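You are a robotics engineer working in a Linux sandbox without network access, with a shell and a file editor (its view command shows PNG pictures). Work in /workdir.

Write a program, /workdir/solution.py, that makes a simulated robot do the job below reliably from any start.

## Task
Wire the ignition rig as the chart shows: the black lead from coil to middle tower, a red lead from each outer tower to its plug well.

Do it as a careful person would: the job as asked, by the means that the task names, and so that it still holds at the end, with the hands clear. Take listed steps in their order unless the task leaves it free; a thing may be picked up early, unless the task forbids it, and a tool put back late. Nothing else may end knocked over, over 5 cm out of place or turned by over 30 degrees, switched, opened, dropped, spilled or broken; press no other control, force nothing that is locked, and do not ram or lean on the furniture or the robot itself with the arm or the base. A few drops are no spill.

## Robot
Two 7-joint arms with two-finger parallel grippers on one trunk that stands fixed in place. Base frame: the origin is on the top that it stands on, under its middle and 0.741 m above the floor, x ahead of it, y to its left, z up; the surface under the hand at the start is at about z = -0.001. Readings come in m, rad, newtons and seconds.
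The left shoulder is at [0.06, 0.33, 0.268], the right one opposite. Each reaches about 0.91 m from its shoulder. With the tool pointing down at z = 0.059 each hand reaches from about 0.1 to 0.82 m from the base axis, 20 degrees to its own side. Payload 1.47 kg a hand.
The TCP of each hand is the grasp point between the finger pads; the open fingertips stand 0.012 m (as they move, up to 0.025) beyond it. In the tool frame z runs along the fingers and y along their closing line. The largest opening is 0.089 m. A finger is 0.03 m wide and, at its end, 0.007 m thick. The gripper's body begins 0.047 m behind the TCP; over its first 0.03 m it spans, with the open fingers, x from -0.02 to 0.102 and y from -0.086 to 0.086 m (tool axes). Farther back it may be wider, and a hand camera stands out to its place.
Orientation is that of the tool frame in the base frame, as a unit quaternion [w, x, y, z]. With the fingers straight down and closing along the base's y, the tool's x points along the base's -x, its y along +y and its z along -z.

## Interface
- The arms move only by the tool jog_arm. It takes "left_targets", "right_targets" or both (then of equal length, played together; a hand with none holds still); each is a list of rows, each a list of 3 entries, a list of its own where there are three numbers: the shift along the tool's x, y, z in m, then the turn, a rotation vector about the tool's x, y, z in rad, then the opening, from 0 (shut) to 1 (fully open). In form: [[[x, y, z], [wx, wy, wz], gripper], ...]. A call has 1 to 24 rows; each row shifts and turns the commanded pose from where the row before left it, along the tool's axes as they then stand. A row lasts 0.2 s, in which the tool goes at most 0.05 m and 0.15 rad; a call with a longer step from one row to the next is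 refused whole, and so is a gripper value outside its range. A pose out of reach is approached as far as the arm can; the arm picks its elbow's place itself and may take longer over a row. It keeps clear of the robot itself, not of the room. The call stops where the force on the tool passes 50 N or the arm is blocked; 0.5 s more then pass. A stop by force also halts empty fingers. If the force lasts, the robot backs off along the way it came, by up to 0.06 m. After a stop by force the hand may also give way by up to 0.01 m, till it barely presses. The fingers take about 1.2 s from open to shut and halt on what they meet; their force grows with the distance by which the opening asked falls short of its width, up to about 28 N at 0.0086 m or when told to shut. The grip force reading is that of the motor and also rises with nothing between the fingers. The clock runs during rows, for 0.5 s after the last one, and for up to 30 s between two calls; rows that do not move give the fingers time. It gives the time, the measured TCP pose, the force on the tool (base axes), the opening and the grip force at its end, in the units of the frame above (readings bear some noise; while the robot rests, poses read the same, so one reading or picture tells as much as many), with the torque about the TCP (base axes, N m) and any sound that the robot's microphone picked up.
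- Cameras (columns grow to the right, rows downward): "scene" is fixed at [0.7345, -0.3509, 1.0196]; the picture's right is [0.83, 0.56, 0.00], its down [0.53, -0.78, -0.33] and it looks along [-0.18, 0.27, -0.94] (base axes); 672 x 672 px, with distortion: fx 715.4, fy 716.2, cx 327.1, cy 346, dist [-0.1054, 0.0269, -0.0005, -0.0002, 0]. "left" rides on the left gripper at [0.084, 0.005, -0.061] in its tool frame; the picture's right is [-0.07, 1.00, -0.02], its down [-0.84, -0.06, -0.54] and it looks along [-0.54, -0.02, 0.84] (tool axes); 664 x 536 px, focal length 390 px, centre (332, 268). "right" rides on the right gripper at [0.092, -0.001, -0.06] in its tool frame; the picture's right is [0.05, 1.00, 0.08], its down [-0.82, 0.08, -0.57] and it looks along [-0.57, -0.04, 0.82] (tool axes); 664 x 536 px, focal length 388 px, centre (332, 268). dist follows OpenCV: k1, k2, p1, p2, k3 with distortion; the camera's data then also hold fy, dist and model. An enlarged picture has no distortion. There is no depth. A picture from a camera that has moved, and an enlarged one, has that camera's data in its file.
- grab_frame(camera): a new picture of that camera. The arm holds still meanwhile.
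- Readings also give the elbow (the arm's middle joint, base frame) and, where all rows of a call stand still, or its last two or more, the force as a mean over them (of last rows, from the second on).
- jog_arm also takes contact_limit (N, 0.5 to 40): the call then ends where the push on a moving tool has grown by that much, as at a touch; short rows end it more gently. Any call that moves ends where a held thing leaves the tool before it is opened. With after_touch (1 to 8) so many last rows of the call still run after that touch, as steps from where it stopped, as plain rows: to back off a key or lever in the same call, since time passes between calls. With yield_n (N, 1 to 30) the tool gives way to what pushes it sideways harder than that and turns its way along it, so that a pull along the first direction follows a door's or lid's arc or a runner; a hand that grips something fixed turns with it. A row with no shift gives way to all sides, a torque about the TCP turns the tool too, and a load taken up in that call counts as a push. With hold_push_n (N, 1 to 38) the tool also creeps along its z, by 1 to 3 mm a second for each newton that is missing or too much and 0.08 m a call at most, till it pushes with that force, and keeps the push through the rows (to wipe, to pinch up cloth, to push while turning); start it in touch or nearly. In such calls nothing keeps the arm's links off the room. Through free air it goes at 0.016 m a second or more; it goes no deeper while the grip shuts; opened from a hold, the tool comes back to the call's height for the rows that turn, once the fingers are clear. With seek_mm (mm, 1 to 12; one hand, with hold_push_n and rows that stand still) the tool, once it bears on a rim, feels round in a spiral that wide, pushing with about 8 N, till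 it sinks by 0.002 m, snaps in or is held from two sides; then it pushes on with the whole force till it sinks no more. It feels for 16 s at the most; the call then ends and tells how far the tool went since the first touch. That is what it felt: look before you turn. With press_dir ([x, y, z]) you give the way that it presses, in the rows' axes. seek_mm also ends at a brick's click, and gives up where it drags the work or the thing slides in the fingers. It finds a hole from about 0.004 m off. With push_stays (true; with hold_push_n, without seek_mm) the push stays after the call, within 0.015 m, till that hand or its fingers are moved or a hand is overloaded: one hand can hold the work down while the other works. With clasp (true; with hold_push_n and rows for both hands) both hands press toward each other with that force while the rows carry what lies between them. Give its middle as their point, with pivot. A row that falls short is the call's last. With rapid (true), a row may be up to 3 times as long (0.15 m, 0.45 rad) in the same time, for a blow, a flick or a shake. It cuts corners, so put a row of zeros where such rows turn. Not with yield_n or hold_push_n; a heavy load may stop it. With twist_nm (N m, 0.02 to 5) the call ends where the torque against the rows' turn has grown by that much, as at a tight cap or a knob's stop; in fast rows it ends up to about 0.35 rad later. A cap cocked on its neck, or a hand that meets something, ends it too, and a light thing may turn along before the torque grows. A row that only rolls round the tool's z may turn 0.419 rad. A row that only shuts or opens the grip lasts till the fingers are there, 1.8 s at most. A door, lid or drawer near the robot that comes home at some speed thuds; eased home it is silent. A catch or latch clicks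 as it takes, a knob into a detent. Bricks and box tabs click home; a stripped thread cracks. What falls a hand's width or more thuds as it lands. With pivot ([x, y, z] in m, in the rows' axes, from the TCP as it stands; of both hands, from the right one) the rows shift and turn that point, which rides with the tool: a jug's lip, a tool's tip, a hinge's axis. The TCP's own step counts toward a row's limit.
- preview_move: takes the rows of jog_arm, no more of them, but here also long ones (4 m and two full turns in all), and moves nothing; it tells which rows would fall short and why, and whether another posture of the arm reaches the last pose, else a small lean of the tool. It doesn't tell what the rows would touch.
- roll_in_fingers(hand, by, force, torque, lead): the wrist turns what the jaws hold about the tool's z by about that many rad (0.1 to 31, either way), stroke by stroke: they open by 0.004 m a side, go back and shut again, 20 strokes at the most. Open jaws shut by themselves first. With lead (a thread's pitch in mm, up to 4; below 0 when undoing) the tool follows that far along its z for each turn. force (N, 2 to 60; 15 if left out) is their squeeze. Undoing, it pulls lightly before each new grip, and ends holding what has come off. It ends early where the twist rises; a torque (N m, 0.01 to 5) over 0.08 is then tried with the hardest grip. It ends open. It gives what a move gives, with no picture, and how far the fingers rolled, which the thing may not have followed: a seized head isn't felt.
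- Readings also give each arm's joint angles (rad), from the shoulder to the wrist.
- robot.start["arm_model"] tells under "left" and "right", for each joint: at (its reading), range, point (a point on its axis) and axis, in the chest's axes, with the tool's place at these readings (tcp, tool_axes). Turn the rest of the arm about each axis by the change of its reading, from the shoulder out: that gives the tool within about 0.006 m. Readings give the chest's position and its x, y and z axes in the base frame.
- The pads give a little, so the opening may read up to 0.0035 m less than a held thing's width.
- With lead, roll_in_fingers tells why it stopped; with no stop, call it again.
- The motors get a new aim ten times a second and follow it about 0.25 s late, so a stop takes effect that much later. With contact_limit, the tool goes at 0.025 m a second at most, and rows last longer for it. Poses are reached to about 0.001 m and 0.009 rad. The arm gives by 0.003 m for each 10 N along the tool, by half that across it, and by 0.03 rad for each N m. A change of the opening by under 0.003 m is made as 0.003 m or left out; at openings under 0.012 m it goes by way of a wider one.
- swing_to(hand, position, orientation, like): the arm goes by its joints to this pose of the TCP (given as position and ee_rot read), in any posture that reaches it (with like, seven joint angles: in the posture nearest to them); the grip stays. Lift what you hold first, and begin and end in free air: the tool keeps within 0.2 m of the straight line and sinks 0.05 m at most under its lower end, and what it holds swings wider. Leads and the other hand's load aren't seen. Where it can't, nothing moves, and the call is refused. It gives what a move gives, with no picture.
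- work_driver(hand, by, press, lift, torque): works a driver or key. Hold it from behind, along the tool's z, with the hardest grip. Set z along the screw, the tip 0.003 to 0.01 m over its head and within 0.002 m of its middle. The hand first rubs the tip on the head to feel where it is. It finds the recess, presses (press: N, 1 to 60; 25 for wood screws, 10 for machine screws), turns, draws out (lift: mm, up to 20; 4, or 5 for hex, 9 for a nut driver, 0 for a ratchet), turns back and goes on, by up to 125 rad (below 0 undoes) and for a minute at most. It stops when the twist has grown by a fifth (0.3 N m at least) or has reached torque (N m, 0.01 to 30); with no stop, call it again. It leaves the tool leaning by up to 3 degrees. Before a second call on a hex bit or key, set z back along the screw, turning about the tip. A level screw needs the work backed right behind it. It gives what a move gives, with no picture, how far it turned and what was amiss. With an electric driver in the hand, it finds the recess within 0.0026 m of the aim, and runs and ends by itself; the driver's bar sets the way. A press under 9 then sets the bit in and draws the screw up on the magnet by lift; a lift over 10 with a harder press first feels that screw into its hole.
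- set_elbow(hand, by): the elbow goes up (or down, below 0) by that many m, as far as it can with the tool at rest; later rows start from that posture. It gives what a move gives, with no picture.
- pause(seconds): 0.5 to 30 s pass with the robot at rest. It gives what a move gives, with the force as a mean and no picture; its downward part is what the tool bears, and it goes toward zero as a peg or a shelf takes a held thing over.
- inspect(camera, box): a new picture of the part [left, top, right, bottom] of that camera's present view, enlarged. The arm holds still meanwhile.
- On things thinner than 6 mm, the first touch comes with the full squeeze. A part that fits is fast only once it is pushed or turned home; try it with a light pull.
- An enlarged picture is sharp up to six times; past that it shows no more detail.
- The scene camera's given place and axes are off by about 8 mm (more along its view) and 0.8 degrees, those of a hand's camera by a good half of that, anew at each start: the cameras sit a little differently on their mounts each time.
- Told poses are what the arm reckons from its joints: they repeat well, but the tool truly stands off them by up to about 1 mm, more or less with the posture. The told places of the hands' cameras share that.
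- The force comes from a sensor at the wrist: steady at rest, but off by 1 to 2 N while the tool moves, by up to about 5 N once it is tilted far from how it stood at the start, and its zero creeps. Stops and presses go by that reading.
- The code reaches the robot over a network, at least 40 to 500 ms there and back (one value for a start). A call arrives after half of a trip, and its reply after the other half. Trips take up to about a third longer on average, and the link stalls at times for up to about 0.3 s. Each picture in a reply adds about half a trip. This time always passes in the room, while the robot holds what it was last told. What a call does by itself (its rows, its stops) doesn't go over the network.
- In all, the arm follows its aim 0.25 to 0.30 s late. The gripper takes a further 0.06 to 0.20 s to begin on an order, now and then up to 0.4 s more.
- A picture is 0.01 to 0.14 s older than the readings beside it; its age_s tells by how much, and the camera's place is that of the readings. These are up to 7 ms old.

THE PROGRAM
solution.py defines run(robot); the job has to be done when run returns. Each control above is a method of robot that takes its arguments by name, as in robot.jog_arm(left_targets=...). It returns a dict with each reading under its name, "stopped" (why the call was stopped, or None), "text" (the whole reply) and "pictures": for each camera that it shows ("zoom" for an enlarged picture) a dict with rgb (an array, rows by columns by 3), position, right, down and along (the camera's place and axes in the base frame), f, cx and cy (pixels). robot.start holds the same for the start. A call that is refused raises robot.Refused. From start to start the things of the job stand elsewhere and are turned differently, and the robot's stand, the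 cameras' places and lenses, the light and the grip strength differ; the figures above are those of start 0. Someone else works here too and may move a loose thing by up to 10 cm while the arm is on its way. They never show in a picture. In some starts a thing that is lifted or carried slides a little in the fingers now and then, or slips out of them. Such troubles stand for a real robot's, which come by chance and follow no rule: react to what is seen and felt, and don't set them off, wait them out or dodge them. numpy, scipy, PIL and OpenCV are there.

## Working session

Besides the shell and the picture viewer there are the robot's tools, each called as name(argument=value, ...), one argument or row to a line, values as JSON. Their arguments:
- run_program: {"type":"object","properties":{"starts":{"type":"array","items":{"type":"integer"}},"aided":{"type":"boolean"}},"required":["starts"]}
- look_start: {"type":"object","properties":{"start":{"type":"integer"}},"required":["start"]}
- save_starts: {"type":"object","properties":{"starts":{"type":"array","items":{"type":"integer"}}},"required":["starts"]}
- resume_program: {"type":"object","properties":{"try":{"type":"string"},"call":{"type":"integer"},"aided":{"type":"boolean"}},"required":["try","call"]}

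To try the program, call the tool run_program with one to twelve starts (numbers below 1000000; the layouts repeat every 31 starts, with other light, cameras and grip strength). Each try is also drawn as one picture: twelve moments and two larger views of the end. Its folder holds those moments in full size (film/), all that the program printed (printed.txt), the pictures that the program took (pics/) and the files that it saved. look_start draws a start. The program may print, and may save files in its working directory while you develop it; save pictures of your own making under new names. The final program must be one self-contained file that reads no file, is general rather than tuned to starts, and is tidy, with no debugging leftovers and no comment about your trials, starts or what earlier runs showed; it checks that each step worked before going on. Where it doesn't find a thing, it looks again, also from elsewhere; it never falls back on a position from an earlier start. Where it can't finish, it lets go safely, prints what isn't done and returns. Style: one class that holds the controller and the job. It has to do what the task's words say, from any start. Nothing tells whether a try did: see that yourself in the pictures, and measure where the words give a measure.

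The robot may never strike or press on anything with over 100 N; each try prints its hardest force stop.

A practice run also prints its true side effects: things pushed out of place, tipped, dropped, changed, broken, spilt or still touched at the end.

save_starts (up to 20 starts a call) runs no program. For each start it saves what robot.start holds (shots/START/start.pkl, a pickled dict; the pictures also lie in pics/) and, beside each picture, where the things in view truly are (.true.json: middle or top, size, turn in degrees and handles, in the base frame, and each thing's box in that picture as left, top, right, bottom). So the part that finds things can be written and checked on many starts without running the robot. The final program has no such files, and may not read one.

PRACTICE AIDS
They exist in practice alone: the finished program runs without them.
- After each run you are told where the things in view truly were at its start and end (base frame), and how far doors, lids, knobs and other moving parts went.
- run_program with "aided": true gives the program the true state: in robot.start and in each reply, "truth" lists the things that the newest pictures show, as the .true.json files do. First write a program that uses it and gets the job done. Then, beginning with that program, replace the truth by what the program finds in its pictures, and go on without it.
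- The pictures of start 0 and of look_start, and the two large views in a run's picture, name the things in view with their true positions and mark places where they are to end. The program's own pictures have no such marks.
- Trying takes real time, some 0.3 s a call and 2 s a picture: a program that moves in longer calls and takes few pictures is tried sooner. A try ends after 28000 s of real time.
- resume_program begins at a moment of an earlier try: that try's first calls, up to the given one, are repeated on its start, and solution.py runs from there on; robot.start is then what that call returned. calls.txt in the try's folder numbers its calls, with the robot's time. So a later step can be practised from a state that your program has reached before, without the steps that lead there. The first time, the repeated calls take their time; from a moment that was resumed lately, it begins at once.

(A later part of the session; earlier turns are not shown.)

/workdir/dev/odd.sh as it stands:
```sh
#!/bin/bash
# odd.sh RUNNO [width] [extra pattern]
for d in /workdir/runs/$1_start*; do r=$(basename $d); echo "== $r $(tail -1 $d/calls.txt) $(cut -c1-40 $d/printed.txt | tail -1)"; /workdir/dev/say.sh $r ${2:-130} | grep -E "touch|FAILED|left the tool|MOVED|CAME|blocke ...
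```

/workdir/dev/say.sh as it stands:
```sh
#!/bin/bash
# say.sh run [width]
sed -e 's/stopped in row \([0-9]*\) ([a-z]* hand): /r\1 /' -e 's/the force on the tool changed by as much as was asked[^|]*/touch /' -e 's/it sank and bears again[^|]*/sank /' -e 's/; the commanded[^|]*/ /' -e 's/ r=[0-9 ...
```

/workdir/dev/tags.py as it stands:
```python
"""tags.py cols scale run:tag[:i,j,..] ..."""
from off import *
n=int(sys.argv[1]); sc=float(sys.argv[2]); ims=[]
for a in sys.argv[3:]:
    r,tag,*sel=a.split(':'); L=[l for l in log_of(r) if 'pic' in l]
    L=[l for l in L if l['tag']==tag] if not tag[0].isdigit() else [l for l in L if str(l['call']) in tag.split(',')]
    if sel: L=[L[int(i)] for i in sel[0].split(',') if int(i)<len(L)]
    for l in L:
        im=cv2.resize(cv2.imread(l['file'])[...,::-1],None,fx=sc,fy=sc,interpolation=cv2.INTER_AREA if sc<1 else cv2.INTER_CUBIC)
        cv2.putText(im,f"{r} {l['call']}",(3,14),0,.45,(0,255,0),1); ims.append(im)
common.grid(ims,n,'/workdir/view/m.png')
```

```bash
cd /workdir; cp -r src view/src_021; dev/odd.sh 021 140
```

```text
== 021_start26 595 1250.6 s jog_arm Not done: the red lead from D to 2, the 
[42 t=64] RIG MOVED [0.9,-15.0,0.0]
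[65 t=120] r3 touch  F [-0.2 -0.2  0.2] at [-152,103,31]
[71 t=129] r2 touch  F [-0.7  0.2  1. ] at [-153,99,33]
[77 t=138] r2 touch  F [-0.8  0.5  0.3] at [-153,95,34]
[78 t=139] r1 the force on the tool passed its limit at 50 N (the readings are from after the  F [-3.2 -2.4 10. ] at [-152,95,37]
[79 t=140] PICK FAILED 0.0248
[95 t=160] RIG MOVED [-0.3,6.0,0.0]
[122 t=225] press False [0.8,0.6,-19.3] 15.8 0.8,0.7,15.9:1,3,8 0.7,0.6,15.9:-0,-0,1
[127 t=231] press False [2.1,0.8,-18.8] 16.0 2.1,0.9,16.1:1,2,7 2.0,0.7,16.1:-0,0,1
[132 t=238] press False [-2.3,-0.6,-19.4] 16.3 -2.3,-1.0,16.4:1,3,7 -2.5,-1.1,16.4:-0,0,1
[137 t=244] press False [1.0,-1.8,-18.5] 15.9 1.3,-1.8,16.0:1,2,7 1.2,-1.9,16.0:-0,-0,1
[142 t=250] press False [-1.1,2.0,-18.8] 15.7 -1.1,1.8,15.8:1,2,7 -1.2,1.6,15.7:-0,-0,1
[147 t=256] press False [-1.2,-1.8,-19.6] 15.9 -1.4,-1.6,16.0:1,2,8 -1.6,-1.7,16.0:-0,-0,2
[152 t=262] press False [1.0,1.0,-19.4] 15.7 1.2,1.5,15.8:1,2,8 1.1,1.4,15.8:-0,-0,1
== 021_start27 422 680.8 s jog_arm Wired: coil to middle, D to 2, 1 to A, B
[371 t=604] r10 the held thing left the tool  F [ 0.2  0.5 -0.3] at [122,126,135]
[371 t=604] CARRY FAILED 0.0 dq 1.17
== 021_start62 418 682.5 s jog_arm Wired: coil to middle, D to 2, 1 to A, B
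[270 t=434] press False [0.6,1.0,-19.1] 14.3 -0.1,0.4,14.4:1,-3,6 -0.0,0.5,14.2:2,-0,1
== 021_start63 518 972.1 s jog_arm Wired: coil to middle, D to 2, 1 to A, B
[140 t=274] press False [-0.2,-0.4,-19.6] 14.1 0.2,-1.0,14.6:2,2,5 0.4,-1.0,14.2:2,3,7 0.8,-0.7,13.7:0,0,0
[155 t=296] press False [2.3,0.0,-18.8] 3.6 0.8,-0.6,12.8:-3,-1,2 0.8,-0.5,11.4:-0,2,6 0.8,-0.3,7.2:-0,1,6 0.7,-0.6,6.1:2,3,11 0.8,-0.4,5.2:
[160 t=304] press False [2.4,-0.1,-18.8] 15.4 2.3,-0.2,15.4:1,2,6 2.2,-0.0,15.3:-1,-0,1
[165 t=311] press False [-1.9,-0.1,-18.5] 15.5 -2.2,-0.4,15.6:2,3,6 -2.4,-0.5,15.5:-0,-0,0
[171 t=319] press False [1.2,-1.6,-18.9] 13.8 1.1,-1.7,14.6:1,2,3 0.8,-1.3,13.9:-0,2,6 0.6,-1.1,13.5:-1,3,1
[176 t=326] press False [-1.0,1.4,-19.3] 16.0 -1.2,0.9,16.1:2,3,7 -1.5,0.7,16.1:-1,0,0
[181 t=334] press False [-1.2,-2.3,-19.4] 15.8 -1.1,-2.6,15.9:2,3,7 -1.1,-2.8,15.8:-0,-0,0
[197 t=358] press False [0.3,1.8,-18.7] 3.6 0.7,0.3,14.1:0,-1,2 0.4,-0.5,11.9:-1,-3,3 0.3,-0.3,10.7:2,0,7 0.4,-0.6,6.2:0,-0,6 0.5,-0.4,5.6:2
[212 t=380] press False [0.6,1.5,-19.1] 3.9 0.4,0.6,14.4:-1,-1,3 0.3,-0.2,12.3:-2,-2,3 0.1,-0.2,10.4:1,1,7 0.3,-0.3,6.1:1,1,7 0.2,-0.1,5.4:1
[213 t=382] PLUG FAILED D
== 021_start64 404 712.2 s jog_arm Wired: coil to middle, D to 2, 1 to A, B
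== 021_start65 430 737.8 s jog_arm Wired: coil to middle, D to 2, 1 to A, B
[340 t=592] r5 the held thing left the tool  F [-0.3 -1.5 -0.2] at [353,181,120]
[340 t=592] CARRY FAILED 0.0 dq 0.83
== 021_start67 412 706.7 s jog_arm Wired: coil to middle, D to 2, 1 to A, B
== 021_start68 487 949.6 s jog_arm Wired: coil to middle, D to 2, 1 to A, B
[309 t=637] press False [0.6,-0.0,-18.6] 14.3 -0.0,-0.1,14.5:0,1,5 -0.1,-0.1,14.5:-0,0,6 -0.2,-0.3,14.6:-0,0,2
[314 t=644] press False [2.1,0.4,-18.8] 14.7 1.6,0.4,14.8:0,3,6 1.6,0.2,14.8:-0,1,1
[319 t=652] press False [-1.1,-0.3,-19.0] 14.9 -1.5,-0.4,15.0:0,3,6 -1.6,-0.5,15.1:-1,0,1
[324 t=660] press False [0.8,-1.9,-18.9] 14.8 0.9,-2.3,14.9:0,2,7 0.8,-2.5,14.9:-0,-0,2
[330 t=669] press False [0.1,1.2,-18.9] 14.6 -0.7,1.5,14.8:-0,1,5 -0.8,1.3,14.8:-1,1,8 -0.8,1.1,14.8:-1,-0,1
[336 t=678] press False [-0.9,-1.2,-18.5] 14.3 -0.6,-1.6,14.4:0,1,4 -0.6,-1.5,14.3:1,-0,6 -0.8,-1.7,14.4:-0,-0,1
[342 t=687] press False [1.1,1.7,-18.9] 14.7 0.5,1.8,14.9:0,2,5 0.5,1.7,14.9:-0,1,6 0.4,1.7,14.9:-1,0,1
[348 t=696] press False [2.5,-1.4,-18.7] 14.4 2.3,-1.5,14.6:0,2,5 2.2,-1.7,14.6:0,3,7 2.2,-1.8,14.7:-1,0,1
[354 t=706] press False [-3.0,1.5,-18.8] 14.6 -3.2,1.4,14.8:0,2,4 -3.2,1.4,14.8:-0,1,7 -3.2,1.2,14.8:-1,0,1
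[360 t=715] press False [0.2,-3.0,-19.4] 14.5 -0.3,-3.3,14.6:0,2,5 -0.4,-3.4,14.6:-0,0,6 -0.5,-3.4,14.6:-0,0,1
[366 t=724] press False [-0.4,3.1,-18.8] 14.7 -0.4,2.9,14.9:1,2,4 -0.3,2.8,14.8:1,1,6 -0.5,2.7,14.8:0,0,1
[372 t=733] press False [-2.4,-1.1,-18.7] 14.2 -2.1,-1.5,14.5:1,1,5 -2.0,-1.7,14.4:0,2,7 -2.1,-1.8,14.5:-0,0,1
[377 t=740] press False [2.3,1.9,-18.6] 14.4 1.9,1.9,14.5:0,2,6 1.9,1.8,14.6:-0,0,2
[451 t=888] r7 touch  F [-0.2  1.7  2.3] at [-79,95,35]
== 021_start69 402 637.6 s jog_arm Wired: coil to middle, D to 2, 1 to A, B
== 021_start70 629 1011.0 s jog_arm Wired: coil to middle, D to 2, 1 to A, B
[57 t=88] press False [-0.1,-0.6,-18.8] 14.2 -0.4,-0.8,14.4:0,1,3 -0.7,-0.8,14.3:-0,1,7 -1.1,-0.8,14.3:-0,-0,0
[63 t=94] press False [1.5,0.3,-19.1] 14.2 1.6,-0.0,14.3:0,1,4 1.4,-0.3,14.2:1,1,6 1.2,-0.5,14.3:-0,0,1
[69 t=101] press False [-2.0,0.0,-19.7] 14.4 -2.5,-0.4,14.5:-0,-0,5 -2.7,-0.6,14.4:-0,-0,7 -2.9,-0.5,14.2:-0,-0,1
[75 t=108] press False [1.2,-2.1,-18.7] 14.7 1.5,-2.1,14.8:0,1,4 1.5,-2.0,14.9:-0,-0,7 2.0,-1.6,14.7:-0,-0,1
[77 t=109] PLUG FAILED middle
[178 t=279] r6 the held thing left the tool  F [-0.2 -0.1  0.7] at [-312,185,113]
[178 t=279] CARRY FAILED 0.0 dq 1.80
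[566 t=921] press False [-0.2,0.5,-19.5] 16.0 -0.4,0.9,16.1:-1,-2,7 0.3,1.1,16.1:-0,-0,0
== 021_start71 449 808.5 s jog_arm Wired: coil to middle, D to 2, 1 to A, B
[227 t=424] r10 the held thing left the tool  F [ 0.4 -1.4  0.3] at [87,125,150]
[227 t=424] CARRY FAILED 0.0 dq 0.61
[297 t=548] press False [-0.3,-0.8,-18.8] 13.5 -0.2,-0.4,14.0:1,2,5 0.0,-0.2,13.6:1,3,7 -0.1,0.0,13.3:0,0,0
[302 t=555] press False [1.4,-0.3,-19.5] 14.0 0.7,-0.4,14.1:-1,1,6 0.6,-0.2,14.0:-2,-1,3
[308 t=563] press False [-1.0,-0.1,-18.1] 13.8 -0.8,-0.1,14.3:1,1,4 -0.6,0.1,13.9:1,1,6 -0.5,0.2,13.5:-0,0,0
[313 t=569] press False [0.3,-1.9,-19.0] 14.9 0.1,-1.8,15.0:1,1,6 0.7,-1.4,15.0:-1,-0,-0
== 021_start72 458 908.4 s jog_arm Wired: coil to middle, D to 2, 1 to A, B
[92 t=192] press False [0.4,-0.4,-19.0] 14.1 0.1,0.2,14.3:-0,2,6 0.0,0.3,14.1:-1,0,0
[200 t=411] r5 the held thing left the tool  F [-0.7  0.3  0.3] at [-135,178,75]
[200 t=411] CARRY FAILED 0.0 dq 1.91
[301 t=617] press False [0.0,-0.4,-19.9] 14.8 -0.2,-0.2,14.9:1,3,7 -0.2,0.1,14.6:-0,1,0
[411 t=834] press False [-0.5,-0.3,-19.2] 13.6 -0.1,-0.4,14.0:0,2,5 0.1,-0.2,13.6:1,3,7 0.2,-0.1,13.4:0,1,1
[416 t=842] press False [1.3,0.1,-19.1] 13.6 1.0,0.0,13.7:0,3,6 0.7,0.2,13.3:1,3,1
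[421 t=850] press False [-2.1,0.8,-18.5] 14.9 -2.2,0.2,14.9:0,2,7 -2.2,0.1,14.9:-0,0,1
[427 t=859] press False [1.1,-1.6,-18.7] 14.8 1.5,-1.9,14.9:0,1,5 1.4,-2.1,14.9:1,1,7 1.4,-2.3,14.9:-0,-0,1
```

```bash
cd /workdir && dev/say.sh 021_start63 520 | sed -n '/PLUGGED coil/,/PLUGGED D/p' | grep -E "PLAN|\[13[0-9] |\[155 |\[197 |\[212 |\[2[2-9][0-9] " | cut -c1-520; echo; dev/say.sh 021_start68 200 | grep -E "^\[(29[0-9]|30[0-9]|31[0-4]|37[7-9]|38[0-9]|39[0-5]) "; echo;  dev/say.sh 021_start70 150 | sed -n '5,200p' | grep -vE "press|confirm" | head -64
```

```text
[114 t=212] PLAN D [-165,159,9] c4.9 g57/8.0/-6 r6 side-122 [170,150]
[136 t=267] gauge ([-0.3,-0.2,-9.6],1deg 0.78/0.84) (err,[1.5,0.1,-0.1],tilt,1)
[155 t=296] press False [2.3,0.0,-18.8] 3.6 0.8,-0.6,12.8:-3,-1,2 0.8,-0.5,11.4:-0,2,6 0.8,-0.3,7.2:-0,1,6 0.7,-0.6,6.1:2,3,11 0.8,-0.4,5.2:1,3,16 0.9,-0.5,4.8:1,4,21 1.0,-0.5,4.7:3,6,28 1.1,-0.4,4.5:1,5,33 1.1,-0.3,4.5:1,3,36 1.0,-0.1,4.3:2,3,40 1.0,-0.1,4.2:1,3,43 0.8,-0.5,4.4:-2,-1,1
[197 t=358] press False [0.3,1.8,-18.7] 3.6 0.7,0.3,14.1:0,-1,2 0.4,-0.5,11.9:-1,-3,3 0.3,-0.3,10.7:2,0,7 0.4,-0.6,6.2:0,-0,6 0.5,-0.4,5.6:2,2,12 0.3,-0.4,4.8:4,5,18 0.4,-0.3,4.7:2,4,23 0.5,-0.3,4.6:2,4,29 0.7,-0.4,4.4:2,5,35 0.7,-0.3,4.4:1,3,37 0.8,-0.3,4.3:2,5,41 0.9,-0.4,4.2:1,2,41 0.9,-0.6,4.3:-2,-2,0
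[212 t=380] press False [0.6,1.5,-19.1] 3.9 0.4,0.6,14.4:-1,-1,3 0.3,-0.2,12.3:-2,-2,3 0.1,-0.2,10.4:1,1,7 0.3,-0.3,6.1:1,1,7 0.2,-0.1,5.4:1,2,12 0.3,-0.3,4.8:3,3,17 0.2,-0.5,4.7:3,6,24 0.4,-0.3,4.6:2,5,29 0.6,-0.4,4.4:1,2,33 0.6,-0.4,4.5:3,5,39 0.6,-0.4,4.4:2,4,41 0.6,-0.5,4.5:-1,-1,2
[231 t=416] free red None 8  TRUE []
[231 t=416] PLAN D [-157,157,8] c3.5 g7/7.4/1 r-6 side-131 [177,158]
[235 t=434] confirm (moved,[-0.8,0.9,-1.1],0.47/0.84,t90) (err,[-1.0,1.0,-0.9],87)
[237 t=439] shove [2.5,-11.7,0.0]
[247 t=459] gauge ([-0.9,-0.1,0.7],-1deg 0.81/0.84) (err,[0.2,-0.1,0.8],tilt,0)
[257 t=475] press True [-0.2,0.1,-19.2] -0.7 9 -0.4,-0.5,12.5:-0,-1,0 -0.3,-0.5,3.6:4,4,25
[257 t=475] PLUGGED D

[290 t=586] free red B 1  ([-117,109,14],t88,0.74/0.71) TRUE []
[290 t=586] PLAN 3 [-129,112,14] c3.2 g26/10.3/4 r-9 side97 
[294 t=606] confirm (moved,[-0.8,-1.0,1.0],0.80/0.84,t89) (err,[-0.3,0.9,-0.2],89)
[296 t=611] shove [-3.0,-11.6,0.0]
[305 t=630] gauge ([-1.2,-1.1,1.1],-2deg 0.73/0.84) (err,[5.5,-0.5,0.8],tilt,3)
[309 t=637] press False [0.6,-0.0,-18.6] 14.3 -0.0,-0.1,14.5:0,1,5 -0.1,-0.1,14.5:-0,0,6 -0.2,-0.3,14.6:-0,0,2
[311 t=638] gauge ([-1.1,-1.1,0.5],-2deg 0.73/0.83) (err,[5.8,-0.5,0.5],tilt,1)
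[314 t=644] press False [2.1,0.4,-18.8] 14.7 1.6,0.4,14.8:0,3,6 1.6,0.2,14.8:-0,1,1
[377 t=740] press False [2.3,1.9,-18.6] 14.4 1.9,1.9,14.5:0,2,6 1.9,1.8,14.6:-0,0,2
[379 t=742] gauge ([0.1,-0.1,0.8],2deg 0.85/0.84) (err,[5.5,-0.6,1.1],tilt,2)
[389 t=759] press True [4.2,-0.7,-18.7] -2.5 9 4.9,-1.2,13.1:1,0,3 5.1,-1.3,2.2:1,3,26
[389 t=759] PLUGGED 3

[25 t=35]   rig err [-0.1,-1.5,0.2]
[37 t=47] free black None 2  TRUE []
[37 t=47] PLAN middle [171,96,8] c2.3 g7/6.3/-2 r0 side-99 [-3,145]
[40 t=61] preview True every row is in reach
[43 t=66] shove [-0.0,-4.0,0.0]
[53 t=82] gauge ([2.3,-0.1,-0.2],9deg 0.46/0.40) (err,[2.9,-0.7,-0.6],tilt,25)
[59 t=89] gauge ([2.2,-0.3,0.4],6deg 0.40/0.42) (err,[4.0,-0.5,-0.1],tilt,16)
[65 t=96] gauge ([1.7,-0.2,-0.3],7deg 0.43/0.37) (err,[3.5,-0.7,-0.2],tilt,18)
[71 t=102] gauge ([2.0,-0.2,-0.1],6deg 0.43/0.41) (err,[4.0,-0.1,-0.9],tilt,18)
[77 t=109] gauge ([2.6,-0.1,-1.4],8deg 0.32/0.45) (err,[3.8,-1.2,-1.6],tilt,19)
[77 t=109] PLUG FAILED middle
[94 t=133] free black None 2  ([-71,296,1],t84,0.77/0.79) ([160,79,9],t82,0.70/0.65) TRUE [(b,[-70,298,1],84),(b,[161,80,9],83)]
[94 t=133] PLAN middle [170,72,7] c3.7 g12/5.0/4 r15 side-107 [1,148]
[100 t=152] shove [3.1,5.1,0.0]
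[110 t=168] gauge ([0.5,0.1,1.0],-0deg 0.63/0.83) (err,[0.9,0.1,0.2],tilt,1)
[118 t=178] PLUGGED middle
[133 t=197] free black middle 1  ([202,194,128],t45,0.73/0.82) TRUE [(b,[203,195,128],46)]
[133 t=197] PLAN coil [207,201,119] c1.4 g27/14.0/1 r86 side106 
[144 t=221] gauge ([-1.9,0.1,-0.4],-2deg 0.82/0.83) (err,[-1.6,-0.4,0.1],tilt,3)
[153 t=233] PLUGGED coil
[168 t=252] free red None 8  TRUE []
[168 t=252] PLAN D [-337,177,9] c4.6 g47/7.1/-6 r0 side-125 [140,176]
[178 t=279] r6 the held thing left the tool  F [-0.2 -0.1  0.7] at [-312,185,113]
[178 t=279] CARRY FAILED 0.0 dq 1.80
[193 t=300] free red None 8  TRUE []
[193 t=300] PLAN D [-338,178,9] c4.7 g39/6.6/-5 r2 side-122 [165,176]
[205 t=334] gauge ([-0.1,0.2,0.3],3deg 0.86/0.84) (err,[0.4,0.2,1.2],tilt,0)
[214 t=345] PLUGGED D
[229 t=365] free red D 1  ([274,159,27],t18,0.68/0.49) TRUE [(r,[276,160,27],19)]
[229 t=365] PLAN 2 [276,162,16] c4.3 g42/14.0/3 r79 side127 
[236 t=383] PLAN 2 [281,160,11] c4.4 g59/14.0/4 r99 side127 
[244 t=396] PLAN 2 [277,163,15] c4.1 g36/14.0/4 r63 side126 
[264 t=423] free red D 1  ([274,159,26],t19,0.66/0.40) TRUE [(r,[276,160,27],19)]
[264 t=423] PLAN 2 [276,162,15] c4.2 g40/14.0/3 r74 side128 
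[271 t=442] PLAN 2 [282,159,11] c4.5 g57/14.0/4 r101 side129 
[279 t=455] PLAN 2 [278,163,15] c4.1 g35/14.0/4 r63 side129 
[298 t=478] free red D 1  ([275,159,26],t18,0.67/0.41) TRUE [(r,[276,160,27],19)]
[298 t=478] PLAN 2 [277,162,14] c4.3 g41/14.0/4 r77 side129 
[305 t=496] PLAN 2 [282,160,11] c4.6 g56/14.0/4 r95 side126 
[313 t=510] PLAN 2 [277,163,16] c4.2 g38/14.0/4 r69 side126 
[332 t=534] free red D 1  ([274,159,27],t18,0.67/0.40) TRUE [(r,[276,160,27],19)]
[332 t=534] PLAN 2 [276,162,15] c4.2 g39/14.0/4 r73 side129 
[339 t=552] PLAN 2 [282,159,11] c4.4 g57/14.0/4 r97 side128 
[347 t=565] PLAN 2 [277,163,15] c4.0 g34/14.0/4 r61 side130 
[367 t=592] free red D 1  ([275,159,26],t18,0.67/0.43) TRUE [(r,[276,160,27],19)]
[367 t=592] PLAN 2 [277,162,15] c4.3 g40/14.0/3 r75 side128 
[374 t=610] PLAN 2 [282,160,11] c4.5 g51/14.0/4 r91 side128 
[381 t=624] shove [1.5,1.4,0.0]
[386 t=632] gauge ([1.4,0.2,-2.7],2deg 0.89/0.83) (err,[-1.4,0.0,-0.1],tilt,2)
[394 t=642] PLUGGED 2
[409 t=658] free red None 6  TRUE []
[409 t=658] PLAN 1 [-167,204,8] c6.5 g60/6.5/4 r0 side109 [135,162]
[421 t=689] gauge ([0.7,0.2,0.1],4deg 0.89/0.20) (err,[-0.2,-0.2,-0.3],tilt,4)
[428 t=698] PLUGGED 1
[443 t=714] free red 1 1  ([107,144,21],t45,0.69/0.65) TRUE [(r,[108,145,21],46)]
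[443 t=714] PLAN A [114,149,13] c8.7 g20/7.5/2 r55 side133 
[449 t=733] shove [12.0,-0.8,0.0]
[454 t=740] gauge ([-0.4,0.0,-0.0],-0deg 0.85/0.84) (err,[-1.1,-0.4,0.2],tilt,0)
[462 t=750] PLUGGED A
[477 t=767] free red None 4  TRUE []
[477 t=767] PLAN B [-167,151,8] c3.2 g12/6.2/4 r0 side148 [181,156]
[490 t=798] gauge ([-1.2,0.2,-0.0],-3deg 0.81/0.84) (err,[-0.3,-0.4,0.2],tilt,3)
[499 t=809] PLUGGED B
[515 t=827] free red B 1  ([215,142,10],t75,0.84/0.74) TRUE [(r,[217,145,10],77)]
```

```bash
cd /workdir && dev/say.sh 021_start70 150 | grep -E "^\[(42|2[3-4][0-9]) "; cd dev; python tags.py 3 0.75 021_start63:136 021_start68:305 021_start70:53,49 021_start70:confirm:5,6
```

```text
[233 t=380] confirm (moved,[4.5,-0.8,-4.9],0.66/0.65,t18) (err,[2.6,-2.2,-4.2],19)
[236 t=383] PLAN 2 [281,160,11] c4.4 g59/14.0/4 r99 side127 
[241 t=392] confirm (moved,[-1.9,0.5,3.4],0.83/0.80,t20) (err,[0.7,-1.6,-0.8],19)
[244 t=396] PLAN 2 [277,163,15] c4.1 g36/14.0/4 r63 side126 
[249 t=405] confirm (moved,[2.1,-0.0,-2.8],0.67/0.66,t17) (err,[2.8,-1.7,-3.6],19)
```

View /workdir/view/m.png

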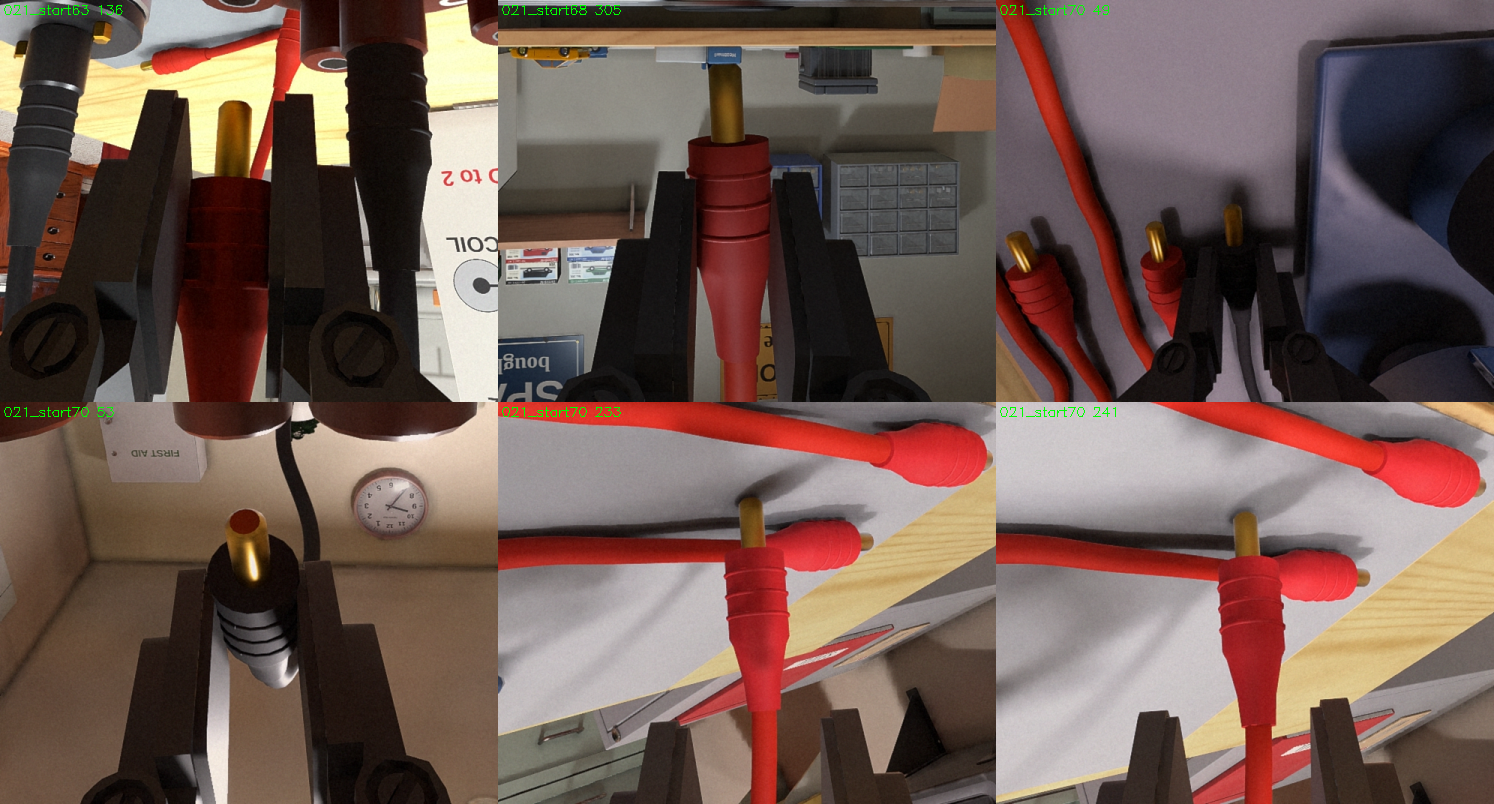

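```bash
cd /workdir && dev/say.sh 021_start26 130 | grep -vE "press|gauge|REFUSED|shove|touch" | awk '!/PLAN/ || (++n%3==1)' | head -60; cd dev; python tags.py 3 0.72 021_start26:scene:0,3,5 021_start26:survey:0,1,2
```

```text
[7 t=12] chart None
[10 t=18] chart ([-16,204,153],-1.46)
[13 t=23] chart ([-4,202,143],-1.44)
[13 t=23] [1 3 4 2] [0.88 0.9  0.92 0.83]
[30 t=50] calib True right [536.8,-283.8,3.2] 2.81 [-6.1,-1.7,-5.3,-14.8,6.0,-4.0]
[30 t=50]   rig err [0.8,1.2,0.2]
[42 t=64] RIG MOVED [0.9,-15.0,0.0]
[42 t=64] free black None 1 UNSURE TRUE []
[54 t=86] free black None 1 UNSURE TRUE []
[54 t=86] PLAN middle [-171,112,8] c0.2 g1/4.7/3 r2 side-90 [164,151]
[59 t=109] confirm (moved,[-1.1,-0.2,0.9],0.89/0.78,t90) (err,[-0.1,0.2,-0.3],90)
[78 t=139] r1 the force on the tool passed its limit at 50 N (the readings are from after the  F [-3.2 -2.4 10. ] at [-152,95,37]
[79 t=140] PICK FAILED 0.0248
[95 t=160] RIG MOVED [-0.3,6.0,0.0]
[95 t=160] free black None 1 UNSURE TRUE []
[107 t=184] free black None 1 UNSURE TRUE []
[111 t=205] confirm (moved,[-1.2,-0.1,0.6],0.87/0.83,t90) (err,[-0.6,0.8,-0.3],90)
[231 t=367] PLUG FAILED middle
[249 t=398] RIG MOVED [-0.4,9.7,0.0]
[249 t=398] free black None 1 UNSURE ([-354,-49,128],t109,0.57/0.03) TRUE [(b,[-160,81,10],85),(b,[111,237,3],78)]
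[249 t=398] LOOK ROUND black [-351,-38,132]
[265 t=433] free black None 2  ([111,238,2],t79,0.60/0.52) TRUE [(b,[-160,81,10],85),(b,[111,237,3],78)]
[269 t=450] confirm (moved,[-0.7,-0.7,-0.4],0.80/0.82,t90) (err,[0.2,0.5,-1.3],86)
[290 t=484] PLUGGED middle
[305 t=505] free black middle 1  ([304,33,121],t43,0.74/0.37) TRUE [(b,[305,31,121],43)]
[305 t=505] PLAN coil [312,34,112] c1.4 g58/8.4/-5 r-99 side-100 
[309 t=520] confirm (moved,[1.0,-0.2,-0.1],0.87/0.79,t43) (err,[0.3,1.7,-0.3],43)
[326 t=546] PLUGGED coil
[341 t=567] free red None 5 UNSURE TRUE []
[353 t=590] free red None 7 UNSURE TRUE []
[356 t=613] preview False right hand would fall short: row 5,6,7,8,9 (row 5: the arm would meet the robots body; short by 0.004 m 
[358 t=624] PLAN D [-336,124,8] c5.3 g41/6.2/-4 r-0 side-133 [145,142]
[362 t=635] confirm (moved,[-1.5,0.4,0.7],0.90/0.81,t90) (err,[-0.6,0.4,-0.3],90)
[379 t=665] PLUGGED D
[394 t=686] free red D 1 UNSURE ([180,119,24],t34,0.64/0.18) TRUE [(r,[179,117,25],35)]
[394 t=686] LOOK ROUND red [173,120,14]
[409 t=720] free red D 1  ([180,119,24],t33,0.73/0.32) TRUE [(r,[179,117,25],35)]
[409 t=720] PLAN 2 [173,119,14] c135.6 g60/10.1/3 r-43 side93 
[421 t=765] free red D 0 UNSURE TRUE [(r,[179,117,25],35)]
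[433 t=789] free red D 1 UNSURE ([180,119,24],t34,0.70/0.14) TRUE [(r,[179,117,25],35)]
[433 t=789] LOOK ROUND red [173,119,14]
[448 t=826] free red D 1  ([179,119,24],t34,0.76/0.25) TRUE [(r,[179,117,25],35)]
[448 t=826] PLAN 2 [173,119,14] c143.0 g57/8.0/6 r-46 side100 
[448 t=826] PLAN 2 [173,119,14] c142.4 g60/5.0/5 r-44 side68 
[460 t=872] free red D 0 UNSURE TRUE [(r,[179,117,25],35)]
[472 t=894] free red D 1 UNSURE ([180,119,24],t35,0.68/0.13) TRUE [(r,[179,117,25],35)]
[472 t=894] LOOK ROUND red [173,119,14]
[482 t=924] SWING DIFFERS [ 0.12  0.86  0.68  0.38 -0.68  1.96  2.02] [ 0.298  0.866 -0.227  0.312  0.049  1.946  1.868]
[488 t=933] free red D 1  ([180,119,24],t35,0.74/0.24) TRUE [(r,[179,117,25],35)]
[488 t=933] PLAN 2 [173,119,14] c140.7 g57/7.2/4 r-45 side75 
[488 t=933] PLAN 2 [173,119,14] c147.1 g60/13.9/6 r-39 side124 
[500 t=979] free red D 1 UNSURE ([180,119,23],t33,0.64/0.19) TRUE [(r,[179,117,25],35)]
[500 t=979] LOOK ROUND red [173,119,13]
[514 t=1003] free red D 1  ([180,119,24],t35,0.77/0.33) TRUE [(r,[179,117,25],35)]
[514 t=1003] PLAN 2 [173,119,14] c143.9 g60/13.2/6 r-45 side104 
[526 t=1047] free red D 1 UNSURE ([179,119,24],t34,0.65/0.18) TRUE [(r,[179,117,25],35)]
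[526 t=1047] LOOK ROUND red [172,120,14]
[540 t=1074] free red D 1  ([179,119,25],t34,0.77/0.33) TRUE [(r,[179,117,25],35)]
[540 t=1074] PLAN 2 [173,119,15] c187.9 g57/13.0/6 r-45 side120 
[540 t=1074] PLAN 2 [173,119,15] c148.1 g60/10.1/6 r-40 side112 
```

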